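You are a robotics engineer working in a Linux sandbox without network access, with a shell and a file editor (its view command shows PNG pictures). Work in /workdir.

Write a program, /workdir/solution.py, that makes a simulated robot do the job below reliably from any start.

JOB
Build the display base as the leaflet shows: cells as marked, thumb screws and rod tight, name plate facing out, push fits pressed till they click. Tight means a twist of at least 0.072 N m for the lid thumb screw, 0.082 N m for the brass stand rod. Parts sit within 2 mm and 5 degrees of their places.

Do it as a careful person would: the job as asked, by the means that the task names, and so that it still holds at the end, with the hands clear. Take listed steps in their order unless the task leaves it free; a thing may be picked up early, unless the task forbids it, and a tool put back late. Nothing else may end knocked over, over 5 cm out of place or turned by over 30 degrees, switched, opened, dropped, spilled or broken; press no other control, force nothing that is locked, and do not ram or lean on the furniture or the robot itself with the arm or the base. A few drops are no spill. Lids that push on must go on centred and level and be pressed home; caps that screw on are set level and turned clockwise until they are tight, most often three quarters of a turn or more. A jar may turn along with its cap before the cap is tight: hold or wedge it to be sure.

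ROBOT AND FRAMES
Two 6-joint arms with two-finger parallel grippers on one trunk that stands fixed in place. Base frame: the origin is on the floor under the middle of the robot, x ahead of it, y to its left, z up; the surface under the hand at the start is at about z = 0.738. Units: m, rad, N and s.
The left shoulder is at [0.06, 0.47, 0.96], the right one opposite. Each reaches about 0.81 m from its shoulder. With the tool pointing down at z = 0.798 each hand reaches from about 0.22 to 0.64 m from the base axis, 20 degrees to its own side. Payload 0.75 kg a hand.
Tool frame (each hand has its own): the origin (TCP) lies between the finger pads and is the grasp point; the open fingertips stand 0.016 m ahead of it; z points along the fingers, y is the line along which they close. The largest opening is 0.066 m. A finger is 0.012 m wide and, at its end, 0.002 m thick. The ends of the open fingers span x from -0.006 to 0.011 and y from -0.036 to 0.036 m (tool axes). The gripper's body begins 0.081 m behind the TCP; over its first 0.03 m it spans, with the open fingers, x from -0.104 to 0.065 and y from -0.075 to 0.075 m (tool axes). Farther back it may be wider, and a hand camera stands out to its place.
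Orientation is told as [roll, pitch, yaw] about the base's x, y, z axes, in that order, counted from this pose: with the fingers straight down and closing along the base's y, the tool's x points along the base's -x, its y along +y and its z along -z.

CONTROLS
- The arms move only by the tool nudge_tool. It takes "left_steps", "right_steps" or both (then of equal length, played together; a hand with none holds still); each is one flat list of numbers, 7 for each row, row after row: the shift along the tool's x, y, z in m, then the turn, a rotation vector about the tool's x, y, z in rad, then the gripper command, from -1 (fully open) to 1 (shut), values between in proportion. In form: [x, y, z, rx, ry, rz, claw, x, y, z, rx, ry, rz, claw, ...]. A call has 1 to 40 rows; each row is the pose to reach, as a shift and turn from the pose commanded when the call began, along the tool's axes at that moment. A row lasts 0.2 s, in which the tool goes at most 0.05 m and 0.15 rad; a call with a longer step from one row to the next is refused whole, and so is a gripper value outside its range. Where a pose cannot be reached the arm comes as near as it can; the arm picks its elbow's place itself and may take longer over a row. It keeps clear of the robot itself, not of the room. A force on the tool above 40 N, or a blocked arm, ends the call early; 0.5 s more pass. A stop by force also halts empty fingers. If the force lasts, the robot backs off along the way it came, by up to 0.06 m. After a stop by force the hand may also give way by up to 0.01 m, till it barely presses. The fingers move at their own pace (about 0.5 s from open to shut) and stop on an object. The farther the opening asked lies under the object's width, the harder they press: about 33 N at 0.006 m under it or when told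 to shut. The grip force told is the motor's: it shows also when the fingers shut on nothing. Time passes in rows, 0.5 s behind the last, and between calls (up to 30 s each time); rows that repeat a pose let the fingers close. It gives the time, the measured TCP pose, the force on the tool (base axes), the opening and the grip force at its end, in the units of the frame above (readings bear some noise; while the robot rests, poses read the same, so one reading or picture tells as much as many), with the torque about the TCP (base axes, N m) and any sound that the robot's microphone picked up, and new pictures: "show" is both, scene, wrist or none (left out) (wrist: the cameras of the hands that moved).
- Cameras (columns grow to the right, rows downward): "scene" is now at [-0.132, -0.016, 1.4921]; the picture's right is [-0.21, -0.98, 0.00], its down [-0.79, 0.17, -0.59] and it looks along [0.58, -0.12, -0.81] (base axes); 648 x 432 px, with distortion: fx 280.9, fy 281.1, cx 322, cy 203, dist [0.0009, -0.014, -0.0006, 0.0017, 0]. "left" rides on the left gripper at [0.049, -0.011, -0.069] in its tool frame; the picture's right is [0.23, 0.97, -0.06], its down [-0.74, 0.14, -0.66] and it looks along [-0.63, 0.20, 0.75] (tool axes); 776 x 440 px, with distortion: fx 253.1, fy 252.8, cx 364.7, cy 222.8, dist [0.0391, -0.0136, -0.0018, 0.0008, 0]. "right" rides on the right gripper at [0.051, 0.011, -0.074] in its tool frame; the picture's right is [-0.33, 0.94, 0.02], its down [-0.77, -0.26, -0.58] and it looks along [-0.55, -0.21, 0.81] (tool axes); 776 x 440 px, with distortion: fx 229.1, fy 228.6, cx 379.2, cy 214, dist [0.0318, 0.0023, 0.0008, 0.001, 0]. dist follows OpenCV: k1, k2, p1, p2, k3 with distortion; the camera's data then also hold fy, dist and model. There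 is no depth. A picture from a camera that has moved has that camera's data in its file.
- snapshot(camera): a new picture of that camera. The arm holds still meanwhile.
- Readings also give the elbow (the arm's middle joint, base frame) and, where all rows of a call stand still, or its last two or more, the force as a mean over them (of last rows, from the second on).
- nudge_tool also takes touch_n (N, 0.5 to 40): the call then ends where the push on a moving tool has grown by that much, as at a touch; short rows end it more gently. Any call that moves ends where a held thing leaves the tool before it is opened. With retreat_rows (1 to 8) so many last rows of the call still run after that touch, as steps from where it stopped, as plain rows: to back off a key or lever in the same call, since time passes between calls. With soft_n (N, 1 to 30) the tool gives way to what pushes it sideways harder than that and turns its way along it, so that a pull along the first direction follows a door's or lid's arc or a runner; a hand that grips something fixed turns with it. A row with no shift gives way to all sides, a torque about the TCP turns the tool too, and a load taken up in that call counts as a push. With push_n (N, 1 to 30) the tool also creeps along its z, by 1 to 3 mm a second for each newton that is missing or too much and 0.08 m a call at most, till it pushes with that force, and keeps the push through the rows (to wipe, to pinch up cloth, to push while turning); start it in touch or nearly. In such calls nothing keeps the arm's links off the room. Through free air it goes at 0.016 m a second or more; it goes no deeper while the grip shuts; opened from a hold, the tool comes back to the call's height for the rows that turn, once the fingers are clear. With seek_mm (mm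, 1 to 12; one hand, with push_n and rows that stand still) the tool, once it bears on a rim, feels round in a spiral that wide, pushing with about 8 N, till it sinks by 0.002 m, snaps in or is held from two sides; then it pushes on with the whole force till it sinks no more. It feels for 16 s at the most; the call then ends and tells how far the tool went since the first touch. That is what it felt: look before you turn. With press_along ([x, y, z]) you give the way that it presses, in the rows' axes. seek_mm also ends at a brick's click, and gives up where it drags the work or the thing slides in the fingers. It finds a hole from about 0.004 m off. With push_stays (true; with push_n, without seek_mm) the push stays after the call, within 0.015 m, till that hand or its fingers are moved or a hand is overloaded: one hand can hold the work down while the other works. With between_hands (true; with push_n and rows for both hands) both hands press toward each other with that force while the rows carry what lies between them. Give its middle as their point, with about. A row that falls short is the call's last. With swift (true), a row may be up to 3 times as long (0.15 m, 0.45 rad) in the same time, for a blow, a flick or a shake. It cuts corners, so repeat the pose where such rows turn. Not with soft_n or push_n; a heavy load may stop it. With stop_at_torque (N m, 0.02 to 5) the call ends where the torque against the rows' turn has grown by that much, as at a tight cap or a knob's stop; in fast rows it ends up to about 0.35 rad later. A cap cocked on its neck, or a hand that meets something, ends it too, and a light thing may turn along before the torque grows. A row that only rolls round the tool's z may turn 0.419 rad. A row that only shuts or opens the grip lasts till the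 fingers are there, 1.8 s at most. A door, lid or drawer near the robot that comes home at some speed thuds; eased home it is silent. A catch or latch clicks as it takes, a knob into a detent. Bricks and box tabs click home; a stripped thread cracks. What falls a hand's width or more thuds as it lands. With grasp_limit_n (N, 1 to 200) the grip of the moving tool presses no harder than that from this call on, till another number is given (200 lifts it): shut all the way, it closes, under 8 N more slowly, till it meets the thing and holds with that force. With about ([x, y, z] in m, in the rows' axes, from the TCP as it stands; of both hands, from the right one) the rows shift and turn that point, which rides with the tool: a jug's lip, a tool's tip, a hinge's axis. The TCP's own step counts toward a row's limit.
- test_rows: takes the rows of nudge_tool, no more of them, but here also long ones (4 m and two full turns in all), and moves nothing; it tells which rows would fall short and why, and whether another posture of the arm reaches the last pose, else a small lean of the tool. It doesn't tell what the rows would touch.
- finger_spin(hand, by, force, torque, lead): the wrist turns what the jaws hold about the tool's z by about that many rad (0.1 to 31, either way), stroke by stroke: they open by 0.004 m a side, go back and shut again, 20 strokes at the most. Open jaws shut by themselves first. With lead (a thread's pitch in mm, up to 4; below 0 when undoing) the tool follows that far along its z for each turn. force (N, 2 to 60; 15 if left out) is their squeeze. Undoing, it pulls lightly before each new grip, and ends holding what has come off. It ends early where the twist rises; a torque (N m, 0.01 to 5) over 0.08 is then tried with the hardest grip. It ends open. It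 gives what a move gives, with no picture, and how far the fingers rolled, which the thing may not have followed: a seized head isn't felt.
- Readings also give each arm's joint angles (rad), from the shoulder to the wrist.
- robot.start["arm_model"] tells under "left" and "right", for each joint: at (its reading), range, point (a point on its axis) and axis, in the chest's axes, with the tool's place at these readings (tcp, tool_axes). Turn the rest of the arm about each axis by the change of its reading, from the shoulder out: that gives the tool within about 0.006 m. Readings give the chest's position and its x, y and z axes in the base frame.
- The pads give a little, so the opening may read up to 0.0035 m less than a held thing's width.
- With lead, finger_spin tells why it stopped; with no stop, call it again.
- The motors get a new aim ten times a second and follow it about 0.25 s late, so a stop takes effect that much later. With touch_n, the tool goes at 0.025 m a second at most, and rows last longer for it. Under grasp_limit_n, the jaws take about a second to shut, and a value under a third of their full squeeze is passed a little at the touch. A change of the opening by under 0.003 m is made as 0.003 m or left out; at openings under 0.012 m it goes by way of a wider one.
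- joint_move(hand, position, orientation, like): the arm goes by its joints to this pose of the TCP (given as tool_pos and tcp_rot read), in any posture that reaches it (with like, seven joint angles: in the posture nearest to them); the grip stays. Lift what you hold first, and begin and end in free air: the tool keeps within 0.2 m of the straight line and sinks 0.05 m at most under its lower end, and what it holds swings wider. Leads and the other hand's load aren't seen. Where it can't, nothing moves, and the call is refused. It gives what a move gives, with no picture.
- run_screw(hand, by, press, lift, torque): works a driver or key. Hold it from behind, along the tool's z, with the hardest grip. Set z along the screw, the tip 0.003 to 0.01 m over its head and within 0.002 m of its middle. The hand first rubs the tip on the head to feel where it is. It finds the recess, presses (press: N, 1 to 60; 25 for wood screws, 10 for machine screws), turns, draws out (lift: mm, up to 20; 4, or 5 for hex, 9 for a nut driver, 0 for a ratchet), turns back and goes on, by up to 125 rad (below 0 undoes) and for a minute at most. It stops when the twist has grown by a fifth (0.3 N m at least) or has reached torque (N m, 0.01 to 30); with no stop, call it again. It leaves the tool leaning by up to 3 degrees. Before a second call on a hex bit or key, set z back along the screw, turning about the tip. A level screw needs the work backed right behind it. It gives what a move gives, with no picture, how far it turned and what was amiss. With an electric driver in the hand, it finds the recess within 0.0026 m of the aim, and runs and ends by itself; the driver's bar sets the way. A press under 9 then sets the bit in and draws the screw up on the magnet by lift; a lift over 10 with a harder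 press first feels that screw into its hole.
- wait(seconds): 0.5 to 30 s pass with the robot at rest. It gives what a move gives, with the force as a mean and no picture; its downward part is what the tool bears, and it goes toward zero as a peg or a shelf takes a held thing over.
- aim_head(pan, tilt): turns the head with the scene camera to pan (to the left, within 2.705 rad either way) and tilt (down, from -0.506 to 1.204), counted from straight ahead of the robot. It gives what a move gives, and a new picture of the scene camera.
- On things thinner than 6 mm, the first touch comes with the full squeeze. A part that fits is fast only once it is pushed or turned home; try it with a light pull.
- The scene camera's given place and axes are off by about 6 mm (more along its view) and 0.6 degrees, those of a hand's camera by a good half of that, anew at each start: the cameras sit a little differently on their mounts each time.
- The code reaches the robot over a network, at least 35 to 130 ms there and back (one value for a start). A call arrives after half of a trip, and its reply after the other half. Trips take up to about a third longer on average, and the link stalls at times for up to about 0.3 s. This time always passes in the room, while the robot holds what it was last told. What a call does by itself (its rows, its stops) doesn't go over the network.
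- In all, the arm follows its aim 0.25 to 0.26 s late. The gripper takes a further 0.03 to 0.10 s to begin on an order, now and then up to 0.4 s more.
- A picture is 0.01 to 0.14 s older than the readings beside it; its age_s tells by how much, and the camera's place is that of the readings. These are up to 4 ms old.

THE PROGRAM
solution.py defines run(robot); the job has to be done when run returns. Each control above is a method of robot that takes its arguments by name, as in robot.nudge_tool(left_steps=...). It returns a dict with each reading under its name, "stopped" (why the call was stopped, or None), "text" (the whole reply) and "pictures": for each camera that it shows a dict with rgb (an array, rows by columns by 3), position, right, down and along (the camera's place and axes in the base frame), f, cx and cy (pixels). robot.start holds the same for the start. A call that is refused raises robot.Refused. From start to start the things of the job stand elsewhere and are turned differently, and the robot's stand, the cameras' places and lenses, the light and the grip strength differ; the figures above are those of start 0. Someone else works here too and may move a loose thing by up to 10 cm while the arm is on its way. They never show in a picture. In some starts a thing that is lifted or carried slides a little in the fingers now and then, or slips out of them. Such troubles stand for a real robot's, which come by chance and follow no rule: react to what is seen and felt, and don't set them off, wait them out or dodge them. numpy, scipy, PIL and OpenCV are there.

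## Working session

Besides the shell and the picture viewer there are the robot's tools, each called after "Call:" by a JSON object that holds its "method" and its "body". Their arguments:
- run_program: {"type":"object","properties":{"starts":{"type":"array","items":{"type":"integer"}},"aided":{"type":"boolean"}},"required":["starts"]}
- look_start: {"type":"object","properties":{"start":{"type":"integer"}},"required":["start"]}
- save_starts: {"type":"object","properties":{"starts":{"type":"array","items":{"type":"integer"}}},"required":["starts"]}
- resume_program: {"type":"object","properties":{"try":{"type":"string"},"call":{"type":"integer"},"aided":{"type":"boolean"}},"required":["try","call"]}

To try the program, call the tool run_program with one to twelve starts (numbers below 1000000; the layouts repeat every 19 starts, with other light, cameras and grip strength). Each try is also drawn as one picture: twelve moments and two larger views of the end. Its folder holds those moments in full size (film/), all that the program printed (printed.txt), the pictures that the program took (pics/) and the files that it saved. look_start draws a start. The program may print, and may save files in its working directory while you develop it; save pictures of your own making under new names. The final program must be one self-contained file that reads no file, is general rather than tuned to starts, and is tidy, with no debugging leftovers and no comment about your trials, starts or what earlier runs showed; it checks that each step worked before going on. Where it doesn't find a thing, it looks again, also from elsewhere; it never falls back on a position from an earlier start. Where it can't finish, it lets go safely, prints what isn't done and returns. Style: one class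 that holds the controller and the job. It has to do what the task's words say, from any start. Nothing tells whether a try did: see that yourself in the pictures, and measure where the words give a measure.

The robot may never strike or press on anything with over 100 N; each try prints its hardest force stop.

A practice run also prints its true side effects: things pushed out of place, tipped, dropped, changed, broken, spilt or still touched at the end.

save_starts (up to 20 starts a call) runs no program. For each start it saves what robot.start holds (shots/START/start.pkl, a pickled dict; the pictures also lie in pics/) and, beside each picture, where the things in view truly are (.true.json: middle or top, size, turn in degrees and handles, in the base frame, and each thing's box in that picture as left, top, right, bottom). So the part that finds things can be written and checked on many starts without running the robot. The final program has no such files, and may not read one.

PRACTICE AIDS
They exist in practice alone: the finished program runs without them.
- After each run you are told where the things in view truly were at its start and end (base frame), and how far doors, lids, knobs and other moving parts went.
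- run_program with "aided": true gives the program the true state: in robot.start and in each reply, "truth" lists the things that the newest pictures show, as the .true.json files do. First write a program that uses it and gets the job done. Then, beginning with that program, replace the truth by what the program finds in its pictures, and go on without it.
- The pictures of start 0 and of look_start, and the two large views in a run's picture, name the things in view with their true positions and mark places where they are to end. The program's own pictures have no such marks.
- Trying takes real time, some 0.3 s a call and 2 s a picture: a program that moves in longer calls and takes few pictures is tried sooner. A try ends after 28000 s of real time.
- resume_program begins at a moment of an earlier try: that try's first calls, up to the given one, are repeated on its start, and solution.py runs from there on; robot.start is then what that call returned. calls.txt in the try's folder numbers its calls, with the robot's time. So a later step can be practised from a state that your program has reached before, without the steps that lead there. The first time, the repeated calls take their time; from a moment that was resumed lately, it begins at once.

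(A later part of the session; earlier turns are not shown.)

```bash
cd /workdir && cat src/c_*.py src/s_*.py
```

```text
# ---------------------------------------------------------------- the kit, in mm before its scale
# The kit's frame: origin under the box's middle, x to the right, y away from the robot, z up.

BAYS = (-28, 0, 28)
TABLE_LEVEL = -9
RACK_HOLES = ((150, -106.3), (150, -58.1))
ROD_STAND = (-345.1, 48.8)
PLATE_STAND = (245, -120)


def finger_shapes(side):
    """One finger in the tool's axes, with the inner edge of its tip at y = 0."""
    cuts = [(15.2, -0.9, 8.5, 0, 2), (-40.8, -22.3, 21.2, 5.6, 22), (-54, -27, 30, 7, 27), (-86, -21, 25, 10, 27)]
    shapes = []
    for front, back in zip(cuts, cuts[1:]):
        shape = block("finger", (0, 1), (0, 1), (0, 1), sharp=not shapes)
        shape.corners = np.array([(cut[1 + i], side * cut[3 + j], cut[0])
                                  for i in (0, 1) for j in (0, 1) for cut in (back, front)], float)
        shapes.append(shape)
    return shapes


FINGERS = {side: solid(finger_shapes(side), 1) for side in (-1, 1)}
HAND_BODY = solid([block("finger", (-24, 24), (-75, 75), (-100, -73)), block("finger", (38, 70), (-40, 40), (-100, -64)),
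                   block("finger", (-104, 45), (-30, 30), (-140, -92)), block("finger", (-35, 35), (-35, 35), (-230, -100))], 1)
TIP = np.array([3.8, 0, 16.2]) * MM


def fingers_at(T, width):
    return [(model, T @ pose(p=(0, side * width / 2, 0))) for side, model in FINGERS.items()]


def hand_at(T, width):
    """All of a hand that can touch; the pads stand a millimetre beyond the fingers that are seen."""
    return fingers_at(T @ pose(p=MM * UP), width) + [(HAND_BODY, T)]


def slotted(stuff, x, y, length, width, zs):
    """A block with a slot for the name plate."""
    return [block("black", span(x, 63), span(y, 3.8), paint(zs[1])),
            *(block(stuff, span(x, length), (y + k * 1.9, y + k * width / 2), zs) for k in (-1, 1)),
            *(block(stuff, (x + k * 31.5, x + k * length / 2), span(y, 3.8), zs) for k in (-1, 1))]


def box_shapes():
    shapes = [block("pine", (-95, 95), (-60, 60), (0, 8), sharp=False),
              block("brass", (-7, 7), (-7, 7), (8, 29)), drum("black", 0, 0, 3, paint(29)),
              block("holder", (-71, -13), (-42, 42), (8, 12))]
    for k in (-1, 1):
        shapes += [block("pine", (-95, 95), (55 * k, 60 * k), (0, 34)),
                   block("pine", (90 * k, 95 * k), (-55, 55), (0, 34)),
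                   block("pine", (74 * k, 90 * k), (-8, 8), (8, 29)), drum("black", 82 * k, 0, 2.45, paint(29)),
                   block("pine", (80 * k, 90 * k), (45, 55), (8, 29)),
                   block("pine", (80 * k, 90 * k), (-55, -45), (8, 29)),
                   drum("white", 41 - 19 * k, 32 * k, 3, (8, 14)),
                   drum("grey", 41 + 19 * k, 32 * k, 4.5, (8, 14)),
                   drum("grey", 41 + 19 * k, 32 * k, 2, (14, 20), sharp=False)]
    for y in BAYS:
        shapes += [block("unknown", (-16.2, -13.2), span(y, 12), (12, 20.7)),
                   block("unknown", (-70.8, -67.8), span(y, 12), (12, 20.7)),
                   block("holder", (-45, -39), span(y - 8.7, 2.4), (12, 17), sharp=False),
                   block("holder", (-45, -39), span(y + 8.7, 2.4), (12, 17), sharp=False)]
    return shapes


def mat_shapes():
    shapes = [block("mat", (-400, 400), (-170, 130), (TABLE_LEVEL, 0)),
              block("table", (-600, 600), (-220, 400), (-60, TABLE_LEVEL), sharp=False),
              block("beech", (138, 162), (-120.3, -44.1), (0, 14)),
              *slotted("beech", *PLATE_STAND, 72, 12, (0, 8.3)),
              block("beech", span(ROD_STAND[0], 30), span(ROD_STAND[1], 30), (0, 26.7))]
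    shapes += [drum("black", x, y, 2.65, paint(14)) for x, y in RACK_HOLES]
    shapes += [block("beech", (-210, -181.3), span(y + k * 7.2, 3.8), (0, 2.4)) for y in (-23.3, -69.2, -115) for k in (-1, 1)]
    shapes += [block("beech", (-320.4, -280.6), span(y, 6), (0, 8)) for y in (-102, -48.3)]
    return shapes


PART_SHAPES = {
    "cell": [drum("blue", 0, 0, 6.93, (-24.5, 9.8)), drum("copper", 0, 0, 6.93, (9.8, 23.6)),
             drum("steel", 0, 0, 2.5, (23.8, 25), sharp=False)],
    "board": [block("green", (-26, 26), (-38, 38), (0, 2)),
              drum("unknown", -19, -32, 2.3, paint(2)), drum("unknown", 19, 32, 2.1, paint(2)),
              block("steel", (-3.9, 13.9), (-24.9, -7.1), (2, 12)), drum("steel", 5, -16, 2.6, (12, 32)),
              block("black", (-15, 9), (12, 24), (2, 3.3)), block("brass", (-10, 4), (17, 19), (3.3, 8.9)),
              block("black", (14, 22), (-2, 8), (2, 3.4)), drum("black", -17, -10, 2.9, (2, 8.6))],
    "flasher": [block("red", (-13, 13), (-7, 7), (0, 9.9)), block("black", (-6, 6), (-3, 3), (9.9, 10.6))],
    "lid": [block("walnut", (-89.6, 89.6), (-54.6, 54.6), (0, 5)),
            drum("brass", 0, 0, 12.9, (5, 17.9)), drum("black", 0, 0, 3.1, paint(17.9)),
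            drum("black", -52, 32, 3.6, (5, 13)), drum("black", 52, 32, 3.6, (5, 13)),
            drum("unknown", -82, 0, 2.5, paint(5)), drum("unknown", 82, 0, 2.5, paint(5)),
            drum("unknown", 46, -16, 4, paint(5)),
            *slotted("walnut", -37, -40, 70, 10, (5, 13))],
    "screw": [drum("brass", 0, 0, 2.4, (0, 12)), drum("brass", 0, 0, 5, (12, 16)), drum("brass", 0, 0, 8, (16, 23.5)),
              drum("brass", 0, 0, 7, (23.5, 24))],
    "lamp": [drum("chrome", 0, 0, 9, (0, 17), sharp=False), drum("steel", 0, 0, 9, paint(17)),
             drum("white", 0, 0, 6.6, (17, 18), sharp=False), drum("white", 0, 0, 4.5, (18, 20), sharp=False)],
    "cap": [drum("black", 0, 0, 10, (0, 14)), drum("grey", 0, 0, 7.1, (14, 15.2))],
    "plate": [block("brass", (-31, 31), (-1.5, 1.5), (0, 24))],
    "rod": [drum("brass", 0, 0, 2.5, (0, 24.6)), drum("brass", 0, 0, 5.9, (24.6, 124.5)),
            drum("brass", 0, 0, 3.6, (124.5, 133.6))],
    "mount": [drum("grey", 0, 0, 10.3, (0, 16)), drum("grey", 0, 0, 16, (16, 19)), drum("brass", 0, 0, 2.9, (19, 26.5))],
}
COUNTS = {**dict.fromkeys(PART_SHAPES, 1), "cell": 3, "screw": 2, "lamp": 2}
# By which colours a loose part is first noticed, and at which heights they show.
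MAIN_COLOURS = {"lid": (["walnut"], (5, 12)), "board": (["green"], (3, 11)), "mount": (["grey"], (12, 19)),
                "rod": (["brass"], (6, 50, 80)), "cell": (["blue", "copper"], (7, 14)), "flasher": (["red"], (6, 13)),
                "cap": (["black", "grey"], (5, 13)), "lamp": (["white"], (10, 17, 22)), "screw": (["brass"], (8, 15)),
                "plate": (["brass"], (3, 10, 18))}
# Parts whose outline hardly tells which way they lie.
STUBBY = ("lamp", "cap", "mount")
# In how many turns about its z axis a part looks and fits the same.
ROUND = 24
SYMMETRY = {**dict.fromkeys(PART_SHAPES, ROUND), "board": 1, "flasher": 2, "lid": 1, "plate": 1}
# Where a part is gripped: the point, the closing directions about z (degrees), its width, how far the tips pass it.
GRIPS = {
    "cell": [((0, 0, z), (0,), 14, (4.5, 3)) for z in (-11, 11, 0)],
    "board": [((5, -16, 7), (0, 90, 180, 270), 17.8, (3.5, 2, 0.5))],
    "flasher": [((0, 0, 5), (0,), 14, (3.5, 2, 0.5)), ((0, 0, 5), (90,), 26, (3.5, 2, 0.5))],
    "lid": [((0, 0, 11.5), range(0, 360, 15), 25.8, (5, 3, 1.5))],
    "screw": [((0, 0, 20), (0,), 15.8, (5, 3.5))],
    "lamp": [((0, 0, 10), (0,), 18, (6, 3.5))],
    "cap": [((0, 0, 8), (0,), 20, (5, 3))],
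    "plate": [*(((x, 0, 18), (0, 180), 3, (6.5, 4)) for x in (0, -14, 14)), ((0, 0, 12), (90, 270), 62, (-2.5, -3.5, -4.5))],
    "rod": [((0, 0, z), (0,), 11.8, (9, 3.5)) for z in (50, 65, 85, 110)],
    "mount": [((0, 0, 17.5), (0,), 32, (6, 3.5))],
}
# Further grips, only good for getting a part out of a cramped place; numbers at the end roll the grip about x (degrees).
SPARE_GRIPS = {
    "cell": [((0, 0, z), (0,), 14, (3, 1.5)) for z in (-5, 5, -17, 17, -22, 21)],
    "board": [((5, -16, 22), range(0, 360, 30), 5.2, (6, 2))],
    "flasher": [((x, 0, 6), (0,), 14, (3, 1, -0.5)) for x in (0, -6, 6, -11, 11)],
    "screw": [((0, 0, z), (0,), width, (3, 1.5)) for z, width in ((17, 15.8), (23, 15.8), (4, 4.6))],
    "lamp": [((0, 0, 13), (0,), 18, (3, 1))],
    "cap": [((0, 0, 11), (0,), 20, (3, 1))],
    "plate": [*(((x, 0, 12), (0, 180), 24, (-2.5,), 90, -90) for x in (0, -14, 14)),
              *(((x, 0, 18), (0, 180), 3, (4, 0)) for x in (-26, 26))],
    "rod": [((0, 0, z), (0,), 11.8, (4, 2)) for z in (45, 70)],
    "mount": [((0, 0, 23), (0,), 5.8, (3, 1.5)), ((0, 0, 7), (0,), 20.6, (4, 2))],
}
# Where the fingertips press a part home, in the same form.
PRESSES = {
    "cell": [((-6.9, 0, 0), (0,), 4, (0,))],
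    "board": [((5, -16, 32), range(0, 360, 30), 0, (0,))],
    "flasher": [((0, 0, 10.6), range(0, 180, 30), 0, (0,))],
    "lamp": [((0, 0, 17), (0,), 13.5, (0,))],
    "cap": [((0, 0, 15.2), (0,), 4, (0,))],
    "mount": [((0, 0, 19), (0,), 12, (0,))],
}
# Between which pitches of the hand (degrees) its camera hardly sees where a part's tip is, and how much that weighs.
BLIND_PITCHES = {"screw": (0, 65, 1.5), "rod": (5, 180, 0.8)}
# At which heights a threaded part can be turned, its width there and the most turns that it may take.
THREADS = {"screw": Record(heights=(21.5,), width=15.8, turns=9), "rod": Record(heights=(108, 85, 62), width=11.8, turns=14)}
# How a part goes in: how far above its place it first touches, below which height it has found its way,
# and how hard it is pressed while it is still held (N).
FITS = {kind: Record(rim=rim * MM, inside=inside * MM, force=force) for kind, rim, inside, force in (
    ("cell", 8.7, 6.5, 9), ("board", 6, 3.5, 27), ("flasher", 5.5, 2, 27), ("lid", 16.5, 2, 6), ("screw", 12.3, 9, 0),
    ("lamp", 7.9, 6.3, 11), ("cap", 10, 7, 13), ("plate", 7.7, 2.5, 11), ("rod", 24, 14, 0), ("mount", 8.8, 6.3, 15))}
# How a close fit is dragged in: the height at which its lower edge touches, how far it leans (degrees),
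# from where to where it is dragged, and in which of its own directions that can be done.
DRAGS = {kind: Record(level=level * MM, lean=lean * DEG, start=start * MM, end=end * MM, ways=unit(np.array(ways)))
         for kind, level, lean, start, end, ways in (
    ("lid", 8.3, 2, -1.5, 5, ((3, 5), (-3, 5), (3, -5), (-3, -5))),
    ("screw", 12.5, 8, -2.5, 1, ((-1, 0), (1, 0), (-1, 0), (0, 1), (0, -1))),
    ("plate", 10.2, 4, -2, 3, ((1, 0), (-1, 0))),
    ("rod", 24.6, 8, -2.5, 1, ((1, 0), (0, 1), (1, 0), (0, -1), (-1, 0))))}
# The leaflet's steps: the part, what it goes on and its place there.
STEPS = [Record(kind=kind, support=support, place=place) for kind, support, place in (
    *(("cell", "box", pose(ry(math.pi / 2), (-42, y, 19))) for y in BAYS),
    ("board", "box", pose(p=(41, 0, 14))),
    ("flasher", "board", pose(p=(-3, 18, 3.3))),
    ("lid", "box", pose(p=(0, 0, 29))),
    *(("screw", "lid", pose(p=(x, 0, -7.5))) for x in (82, -82)),
    *(("lamp", "lid", pose(p=(x, 32, 5))) for x in (-52, 52)),
    ("cap", "board", pose(p=(5, -16, 22))),
    ("plate", "lid", pose(p=(-37, -40, 5))),
    ("rod", "lid", pose(p=(0, 0, -6.7))),
    ("mount", "rod", pose(p=(0, 0, 124.5))))]
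# The places on the mat that keep a tippy part upright.
STANDS = {"rod": Record(support="mat", place=pose(p=(*ROD_STAND, 2.4))), "plate": Record(support="mat", place=pose(p=(*PLATE_STAND, 0.3)))}
# The turns that lay a part on the faces on which it may be found, the usual one first, and on which it can be put down.
UPRIGHT, ON_SIDE, ON_HEAD = np.eye(3), ry(math.pi / 2), ry(math.pi)
FACES = {"cell": [ON_SIDE], "board": [UPRIGHT], "lid": [UPRIGHT], "rod": [UPRIGHT, ON_SIDE],
         "flasher": [UPRIGHT, rx(math.pi / 2), ON_HEAD], "plate": [UPRIGHT, rx(-math.pi / 2), rx(math.pi / 2)],
         "screw": [ON_SIDE, ry(70 * DEG), ON_HEAD, UPRIGHT], "lamp": [UPRIGHT, ON_SIDE],
         "cap": [UPRIGHT, ON_SIDE, ON_HEAD], "mount": [UPRIGHT, ry(70 * DEG), ry(150 * DEG)]}
RESTS = {**FACES, "screw": FACES["screw"][1:3], "rod": [ON_SIDE]}


def rest_poses(kind, model, face, turns):
    """The poses of a part that rests on one face on the level 0, with its middle over the origin."""
    upright = abs(face[2, 2]) > 0.99
    T = pose(face, -face @ model.middle)
    T = shifted(T, -apply(T, model.frame)[:, 2].min() * UP)
    return [pose(rz(2 * math.pi * k / turns)) @ T for k in range(max(turns // SYMMETRY[kind], 1) if upright else turns)]


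    # ------------------------------------------------------------ the job

    def loose(self, kind):
        return [part for part in self.parts if part.kind == kind and not part.step]

    def nearest_arm(self, point):
        return min(self.arms.values(), key=lambda arm: norm(apply(self.kit, point) - SHOULDER[arm.hand]) + 0.04 * arm.parked)

    def seek(self, kind, point=None):
        """Looks for a missing part: round the point where it was last, then all over the table."""
        rounds = [[np.array([side * x, y, 0]) * MM for x, y in SURVEY_SPOTS] for side in (1, -1)]
        if point is not None:
            rounds = [[point * (1, 1, 0)] * 3, *sorted(rounds, key=lambda points: norm(np.mean(points, 0) - point))]
        distance, lowest = (0.26, 0.19) if kind == "rod" else (0.22, 0)
        for points in rounds:
            if sum(part.kind == kind for part in self.parts) < COUNTS[kind]:
                self.search(self.look_round(self.nearest_arm(np.mean(points, 0)), points, distance, lowest=lowest), point)

    def fetch(self, step):
        """Takes up a part for a step in a grasp that suits its place; on the way it may be put down and taken anew."""
        for _ in range(8):
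            if not self.loose(step.kind):
                self.seek(step.kind)
            for self.in_work in self.loose(step.kind):
                if not self.in_work.read:
                    self.read_plate(self.in_work)
            plans = [(plan.cost, number, plan, part) for number, part in enumerate(self.loose(step.kind))
                     if (plan := self.route(part, self.goal(step)))]
            if not plans:
                raise Setback(f"no {step.kind} is found that a hand can take")
            _, _, plan, self.in_work = min(plans)
            plan.step, plan.twin = step, inv(self.goal(step)) @ plan.end
            if step.kind == "lid" and plan.final:
                self.preview(plan)
            if self.pick(self.in_work, plan):
                if plan.final:
                    return plan.arm
                self.put_down(plan.arm, plan.end)
                self.in_work.relays += 1
                self.in_work.read = step.kind != "plate"
        raise Setback(f"no grasp takes the {step.kind} to its place")

    def preview(self, plan):
        """Looks at the box in the posture of a plan's end, before the load hides it."""
        self.call_up(plan.arm).claw = -1.0
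        self.travel(plan.arm, shifted(self.grasp_pose(plan.grasp, plan.end, plan.depth), 0.045 * UP))
        self.observe(plan.arm)

    def place(self, step):
        """Puts a part into its seat, and sees that it has stayed there unless it clicked."""
        arm = self.fetch(step)
        part = arm.load
        self.insert(arm)
        part.pose = self.goal(step) @ part.plan.twin
        if not part.fast:
            self.grip(arm, 0.05)
            if not self.seated(self.inspect(part) if part.kind == "plate" else [self.observe(arm)], part):
                raise Setback(f"the {part.kind} does not sit in its place")

    def fasten(self, part):
        self.in_work = part
        if part.kind in PRESSES:
            self.poke(part)
        elif part.kind in THREADS:
            self.tighten(part)
        part.fast = True

    def undone(self):
        """What is left to do, in order, as (step, part in its seat or None); both screws go in before one is tightened."""
        seats = [(step, next((part for part in self.parts if part.step is step), None)) for step in self.steps]
        kinds = [step.kind for step in self.steps]
        return sorted((seat for seat in seats if not (seat[1] and seat[1].fast)),
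                      key=lambda seat: (kinds.index(seat[0].kind), bool(seat[1]) and seat[0].kind == "screw"))

    def free_hands(self):
        """Lets go of whatever is held, where it is safe, and draws the hands up."""
        for arm in self.arms.values():
            part = arm.load
            if part and part.plan.final and self.entered(arm):
                part.step = part.plan.step
            if part and not part.step and arm.width > MM:
                self.lift(arm, 0.035)
                self.put_back(arm)
            elif not arm.parked:
                self.press(arm, [0])
                self.grip(arm, arm.width + 6 * MM)
                if part:
                    part.pose, arm.load = self.tool(arm) @ part.in_hand, None
                self.lift(arm, 0.04)

    def recover(self, stubborn):
        """Frees the hands and looks anew at the part in work; one that stubbornly won't click will be taken out again."""
        self.free_hands()
        part = self.in_work
        if not part or part.fast:
            return
        if not part.step or (stubborn and part.kind in PRESSES) or not self.seated(self.inspect(part), part):
            if part.kind == "rod":
                self.call_up(None)
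            self.forget(part)
            self.seek(part.kind, apply(part.pose, part.model.middle))

    def build(self):
        """Works through the leaflet; after a setback the step is taken up again from what the cameras then show."""
        setbacks, upset = {}, False
        while self.undone():
            key = id(self.undone()[0][0])
            try:
                if upset:
                    self.recover(stubborn=setbacks.get(key, 0) % 4 == 3)
                upset = False
                for step, part in self.undone()[:1]:
                    self.fasten(part) if part else self.place(step)
            except (Setback, self.robot.Refused) as setback:
                self.say(setback)
                setbacks[key], upset = setbacks.get(key, 0) + 1, True
                if setbacks[key] > PATIENCE:
                    return
            for step, part in itertools.product(self.steps, self.parts):
                if part.step is step and part.fast:
                    part.pose = self.goal(step)

    def take_stock(self):
        views = self.survey()
        self.search(views)
        self.read_marks(views)

    def withdraw(self):
        """Takes the hands away; what one still holds is first set down right where it is."""
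        for arm in self.arms.values():
            if arm.load:
                T = self.tool(arm)
                self.slide(arm, shifted(T, -self.clearance(arm, T, 0.2) * UP), 0.005, free=False)
                self.release(arm)
            self.park(arm)

    def attempt(self, stage, *arguments):
        try:
            stage(*arguments)
        except (Setback, self.robot.Refused) as setback:
            self.say(setback)
            return False
        return True

    def run(self):
        if self.attempt(self.take_stock):
            self.build()
        if self.undone():
            self.attempt(self.free_hands)
        if not self.attempt(self.withdraw) and self.attempt(self.free_hands):
            self.attempt(self.withdraw)
        left = [step.kind + (" (not fast)" if part else "") for step, part in self.undone()]
        print("Not done: " + ", ".join(left) if left else "The display base is built.")

    def say(self, setback):
        print(f"Setback: {setback}")


def run(robot):
    cv2.setNumThreads(1)
    Builder(robot).run()
```

```bash
cd /workdir && cat src/o_*.py src/p_*.py
```

```text
    # ------------------------------------------------------------ choosing grasps

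    def grasps(self, grips):
        """All ways to take a part by some of GRIPS, each with the tool's turn in the part's frame."""
        return [Record(R=rx(roll * DEG) @ rz(angle * DEG) @ ry(pitch * DEG) @ POINTING_DOWN, point=np.array(point) * self.scale * MM,
                       width=width * self.scale * MM, depths=np.array(depths) * MM, pitch=pitch, cost=0.1 * rank + 2 * (width > 50))
                for rank, (point, angles, width, depths, *rolls) in enumerate(grips)
                for roll, angle, pitch in itertools.product(rolls or [0], angles, np.arange(-135, 136, 7.5))]

    def grasp_pose(self, grasp, P, depth):
        """The pose of the tool that grips a part lying at P."""
        return P @ pose(grasp.R, grasp.point) @ pose(p=depth * UP - TIP)

    def strain(self, q, T):
        """How awkward a posture is."""
        tilt = math.acos(np.clip(-T[2, 2], -1, 1))
        return (tilt ** 2 + 0.3 * tilt + 3 * max(0.75 - q[2], 0) + 12 * max(0.63 - q[2], 0) + 3 * max(0.5 - q[4], 0)
                + 2 * max(abs(q[5]) - 2.7, 0) + 0.02 * abs(q[5]))

    def station(self, part, P, final=False):
        """How each arm can hold a part at P, as {(hand, grasp): [(cost, part pose)]}, leaving obstacles for later."""
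        fold, ways = SYMMETRY[part.kind], {}
        poses = [P @ pose(rz(2 * math.pi * k / fold)) for k in range(fold)]
        grasps = self.grasps(GRIPS[part.kind] + ([] if final else SPARE_GRIPS.get(part.kind, [])))
        low, high, blind = BLIND_PITCHES.get(part.kind, (0, 0, 0))
        for (number, grasp), S in itertools.product(enumerate(grasps), poses):
            _, slant, rise = S[2, :3] @ grasp.R
            if rise < 0.05 and abs(slant) < 0.55:
                T = self.grasp_pose(grasp, S, grasp.depths[0])
                for arm in self.arms.values():
                    q = self.joints(arm, T)
                    if q is not None and q[2] > 0.5 and abs(q[5]) < 2.95:
                        cost = (self.strain(q, T) + 4 * slant ** 2) * (1 if final else 0.6)
                        ways.setdefault((arm.hand, number), []).append((cost + final * blind * (low < grasp.pitch < high), S))
        tippy = [(other.model, other.pose) for other in self.loose("plate") + self.loose("rod")
                 if other is not part and abs(other.pose[2, 2]) > 0.7]
        return Record(grasps=grasps, margin=(2.5 if final else 4) * MM, obstacles=self.scenery(part) + self.furniture, tippy=tippy,
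                      ways={key: sorted(way, key=lambda option: option[0]) for key, way in ways.items()}, checked={})

    def clear_way(self, station, key, grasp, depth):
        """The cheapest way of a station for one arm and grasp in which the hand has room: (cost, part pose, opening) or None."""
        if (key, depth) not in station.checked:
            arm, best = self.arms[key[0]], None
            for (cost, S), (margin, extra) in itertools.product(station.ways[key], ((station.margin, 0), (1.75 * MM, 0.6))):
                T, opening = self.grasp_pose(grasp, S, depth), max(grasp.width + 2 * margin, 0 if extra else 13 * MM)
                room = 0 if best and cost + extra >= best[0] else self.room(T, opening, station.obstacles, grasp.width)
                if room > 0.3 * MM:
                    berth = min(gap_between(hand_at(shifted(T, rise * UP), opening), station.tippy, 7 * MM) for rise in (0, 0.012))
                    cost += extra + 0.35 * max(2 - room / MM, 0) + 0.05 * (7 - berth / MM) ** 2
                    if (not best or cost < best[0]) and self.line(arm, T, shifted(T, 0.055 * UP)):
                        best = (cost, S, opening)
            station.checked[key, depth] = best
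        return station.checked[key, depth]

    def room(self, T, width, obstacles, shut=None):
        """The gap left round the hand at T, as it shuts to a width and on its way up; its body needs more than its fingers."""
        gap = 3 * MM
        for rise, opening in ((0, width), (0.012, width), (0.035, width), *([(0, shut)] if shut else [])):
            *fingers, body = hand_at(shifted(T, rise * UP), opening)
            gap = min(gap_between([body], obstacles, gap + 4 * MM) - 4 * MM, gap_between(fingers, obstacles, gap))
            if gap < 0:
                break
        return gap

    def link(self, part, start, end):
        """The best single grasp that takes a part from one station to another, or None."""
        grasps, own, best = start.grasps, [(part.model, np.eye(4))], None
        keys = sorted((start.ways[key][0][0] + end.ways[key][0][0] + grasps[key[1]].cost, key)
                      for key in start.ways if key in end.ways)
        for least, key in keys:
            grasp = grasps[key[1]]
            for rank, depth in enumerate(grasp.depths):
                if best and least + 0.15 * rank + 0.05 >= best.cost:
                    break
                *fingers, body = hand_at(self.grasp_pose(grasp, np.eye(4), depth), grasp.width + 8 * MM)
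                if gap_between(fingers, own, MM) < 0.6 * MM or gap_between([body], own, 5 * MM) < 4 * MM:
                    continue
                pick = self.clear_way(start, key, grasp, depth)
                place = pick and self.clear_way(end, key, grasp, depth)
                if place and (not best or pick[0] + place[0] + grasp.cost + 0.15 * rank < best.cost):
                    best = Record(cost=pick[0] + place[0] + grasp.cost + 0.15 * rank, arm=self.arms[key[0]], grasp=grasp,
                                  depth=depth, start=pick[1], end=place[1], opening=pick[2], release=place[2])
        return best

    def free_spots(self, part):
        """Places on the mat with room to put a part down, those within easy reach of both arms first."""
        shoulders = np.array([apply(inv(self.kit), SHOULDER[hand])[:2] for hand in HANDS])
        size = norm(part.model.high - part.model.low) / 2
        x, y = np.meshgrid(np.arange(-0.36, 0.37, 0.015), np.arange(-0.135, 0.1, 0.015))
        spots = np.c_[x.ravel(), y.ravel(), np.full(x.size, MM)]
        room = np.minimum(0.4 * self.scale - abs(spots[:, 0]), 0.15 * self.scale - abs(spots[:, 1] + 0.02)) + 0.01
        spots = apply(self.mat.pose, spots)
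        for model, T in self.scenery(part):
            points = apply(T, model.frame)
            points = points[points[:, 2] > MM, :2][::2]
            room = np.minimum(room, norm(spots[:, None, :2] - points).min(1, initial=1))
        cost = norm(spots[:, None, :2] - shoulders).max(1) + 4 * np.maximum(size + 0.03 - room, 0)
        chosen = []
        for spot in spots[np.argsort(cost)][room[np.argsort(cost)] > size + 0.005]:
            if len(chosen) < 5 and all(norm(spot - other) > 0.06 for other in chosen):
                chosen.append(spot * (1, 1, 0))
        return chosen

    def stand_poses(self, part):
        return [self.goal(STANDS[part.kind]) @ pose(rz(yaw)) for yaw in (0, math.pi)] if part.kind in STANDS else []

    def route(self, part, goal):
        """The next carry toward a goal: straight there, or else to a spot from which one or two more carries will do."""
        start, end = self.station(part, part.pose), self.station(part, goal, final=True)
        routes, stops = [[self.link(part, start, end)]], []

        def cost(links):
            return sum(link.cost for link in links) + (0.7 + part.relays) * (len(links) - 1) if all(links) else math.inf

        spots = self.free_spots(part)
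        groups = [[shifted(rest, spot) for rest in rest_poses(part.kind, part.model, face, 8)] for face in RESTS[part.kind] for spot in spots]
        if part.kind == "plate":
            groups[:len(spots)] = [self.stand_poses(part)]
        for group in groups:
            if min(map(cost, routes)) < (math.inf if stops else 1.7):
                break
            for P in group:
                stop = self.station(part, P)
                stop.there = self.link(part, start, stop)
                stops.append(stop)
                routes.append([stop.there, stop.there and self.link(part, stop, end)])
        for first, second in itertools.product(sorted(stops, key=lambda stop: cost([stop.there])), stops):
            if first.there and not any(map(all, routes)) and (last := self.link(part, second, end)):
                routes.append([first.there, self.link(part, first, second), last])
        best = min(routes, key=cost)
        if all(best):
            best[0].cost, best[0].final = cost(best), len(best) == 1
            return best[0]
        return None
    # ------------------------------------------------------------ picking up and putting down

    def open_to(self, arm, width):
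        """Sets the opening that the fingers take with the next move."""
        arm.claw = float(np.clip(1 - 2 * width / OPENING, -1, 1))

    def grip(self, arm, width):
        self.open_to(arm, width)
        self.send(arm, [arm.aim] * 2)

    def lift(self, arm, height):
        """Draws the hand up, as straight as the arm allows."""
        T = self.tool(arm)
        path = self.raised(arm, T, T[2, 3] + height) or [arm.q - (0, 2 * height, 0, 0, 0, 0)]
        self.follow(arm, self.eased(arm, [arm.q, *path], 0.02), free=False)

    def recognise(self, view, part):
        """Updates a loose part's pose from a picture taken close to it, also if it has rolled or been moved a little way."""
        things, middle, doubt, finds = self.scenery(part), apply(part.pose, part.model.middle), spread((4, 4, 0.7), (2, 2, 8)), []
        expect(view, things)
        tips = np.outer((-20 * DEG, 20 * DEG), unit(np.cross(UP, part.pose[:3, 2]))) if part.kind == "screw" else ()
        if part.kind in ("cap", "lamp") and abs(part.pose[2, 2]) < 0.5:
            tips = [math.pi * UP]
        close = [fit([view], [(part.model, part.pose)], things, middle, rough * doubt, 3, False, swell_of(part.model))
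                 for rough in (0.3, 0.15)]
        trials = [self.refit([view], part, doubt, None, tips), *((result.move @ part.pose, result.share) for result in close)]
        for rank, (T, share) in enumerate(trials):
            score = merit([view], part.kind, part.model, things, T, share)
            moved = norm(apply(T, part.model.frame) - apply(part.pose, part.model.frame)).mean() > 3 * MM
            score = score - 0.06 if moved else max(score, 2 * share - 1)
            finds.append(Record(score=score - 0.03 * rank, pose=T, read=part.read))
        if max(find.score for find in finds) < 0.8:
            finds += [Record(score=find.score - 0.12, pose=find.pose, read=part.kind != "plate")
                      for find in find_parts([view], part.kind, part.model, things, 1)]
        best = max(finds, key=lambda find: find.score)
        if best.score < 0.6:
            raise Setback(f"the {part.kind} is not where it was")
        part.pose, part.read = best.pose, best.read

    def pick(self, part, plan):
        """Takes a part up as planned; gives False where a close look shows that it needs another plan."""
        arm, grasp = self.call_up(plan.arm), plan.grasp
        part.pose = plan.start
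        self.open_to(arm, grasp.width + 0.025)
        self.travel(arm, shifted(self.grasp_pose(grasp, part.pose, plan.depth), 0.045 * UP))
        view = self.observe(arm, needs_box=False)
        self.recognise(view, part)
        T = self.grasp_pose(grasp, part.pose, plan.depth)
        rooms = [self.room(shifted(T, rise * MM * UP), plan.opening, self.scenery(part), grasp.width) for rise in range(3)]
        T = shifted(T, np.argmax(np.minimum(rooms, MM) - 0.3 * MM * np.arange(3)) * MM * UP)
        if (max(rooms) < -MM or not self.line(arm, self.tool(arm), T)
                or norm(step_between(plan.start, part.pose)[3:]) > 14 * DEG or not part.read):
            return False
        self.open_to(arm, plan.opening)
        self.settle(arm, shifted(T, 0.018 * UP), TIP, MM, 3)
        self.settle(arm, T, TIP, 0.8 * MM, 2)
        part.pose, share = self.refit([self.look(arm), view], part, spread((2, 2, 0.7), (2, 2, 4)))
        if share < 0.45:
            raise Setback(f"the {part.kind} is not where it was")
        if plan.depth < 0:
            self.slide(arm, self.grasp_pose(grasp, part.pose, plan.depth + 4 * MM), 0.002, free=False)
            self.press(arm, [1, 2])
        self.grip(arm, 0)
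        if abs(arm.width - grasp.width + MM) > 2.5 * MM or arm.width < 0.5 * MM:
            raise Setback(f"the fingers missed the {part.kind}")
        held = inv(self.tool(arm)) @ part.pose
        squared = turn_onto(held[:3, :3] @ grasp.R[:, 1], np.array([0, 1.0, 0])) @ held[:3, :3]
        part.in_hand = pose(squared, apply(held, grasp.point) * (1, 0, 1)) @ pose(p=-grasp.point)
        arm.load, part.plan, part.origin = part, plan, part.pose
        self.lift(arm, 0.045)
        self.check_hold(arm, self.look(arm), 1.5)
        return True

    def check_hold(self, arm, view, play=0.6):
        """Sees how the load sits in the fingers; it slides up or down and turns between the pads more easily than else."""
        part = arm.load
        if arm.width < max(part.plan.grasp.width - 6 * MM, 0.5 * MM):
            raise Setback(f"the {part.kind} has slipped")
        part.pose = view.tool @ part.in_hand
        doubt = np.c_[spread((play, 0.4, play / 2), (1.5, 5, 1.5), view.tool), np.r_[2 * MM * UP, 0, 0, 0]]
        swings = np.outer(np.array([-16, -8, 8, 16]) * DEG, view.tool[:3, 1]) if part.kind != "plate" else ()
        T, share = self.refit([view], part, doubt, part.plan.grasp.point, swings)
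        if share < 0.7:
            wide = self.refit([view], part, spread((4, 0.4, 4), (2, 15, 2), view.tool), part.plan.grasp.point)
            T, share = wide if wide[1] > share + 0.08 else (T, share)
        if share < 0.4:
            raise Setback(f"the {part.kind} has shifted in the fingers")
        before, after = (project(view, apply(P, part.model.frame)) for P in (part.pose, T))
        if norm(after - before)[at_pixels(view.valid, before)].mean() > 0.4:
            part.pose, part.in_hand = T, inv(view.tool) @ T

    def release(self, arm):
        part = arm.load
        self.grip(arm, part.plan.release)
        part.pose, arm.load = self.tool(arm) @ part.in_hand, None
        self.lift(arm, 0.035)

    def put_down(self, arm, P):
        """Sets the load down in the pose P, which may be in its stand."""
        part = arm.load
        for home in self.stand_poses(part)[:1]:
            if P[2, 2] > 0.7 and norm((P - home)[:2, 3]) < 6 * MM:
                part.plan.step, part.plan.final = STANDS[part.kind], False
                part.plan.twin = pose(rz(math.pi * (P[:3, 0] @ home[:3, 0] < 0)))
                return self.insert(arm)
        self.travel(arm, shifted(P, 0.04 * UP) @ inv(part.in_hand))
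        self.attempt(self.check_hold, arm, self.observe(arm))
        self.settle(arm, shifted(P, 0.025 * UP) @ inv(part.in_hand), TIP, MM, 2)
        self.slide(arm, shifted(P, -1.5 * MM * UP) @ inv(part.in_hand), 0.005, free=False)
        self.press(arm, [1, 0])
        return self.release(arm)

    def put_back(self, arm):
        """Sets the load down in its stand or where it came from, or else on any face and free spot that suit the hold."""
        part, obstacles, options = arm.load, self.scenery() + self.furniture, []
        places = [(0.0 if norm(part.origin[:2, 3] - self.box.pose[:2, 3]) > 0.11 else 5.0, part.origin)]
        if part.origin[2, 2] > 0.7 and part.plan.step.support != "mat":
            places += [(-9.0, P) for P in self.stand_poses(part)]
        for spot, (rank, face) in itertools.product(self.free_spots(part), enumerate(RESTS[part.kind])):
            places += [(1.0 + rank, shifted(rest, spot)) for rest in rest_poses(part.kind, part.model, face, 8)]
        for (cost, P), k in itertools.product(places, range(SYMMETRY[part.kind])):
            P = P @ pose(rz(2 * math.pi * k / SYMMETRY[part.kind]))
            T = P @ inv(part.in_hand)
            q = self.joints(arm, shifted(T, 0.04 * UP)) if T[2, 2] < 0 else None
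            if q is not None:
                overlap = max(-self.room(T, part.plan.release, obstacles), 0)
                options.append((cost + self.strain(q, T) + overlap / MM, len(options), shifted(P, overlap * UP)))
        if not options:
            raise Setback(f"there is nowhere to put the {part.kind} down")
        self.put_down(arm, min(options)[2])
```

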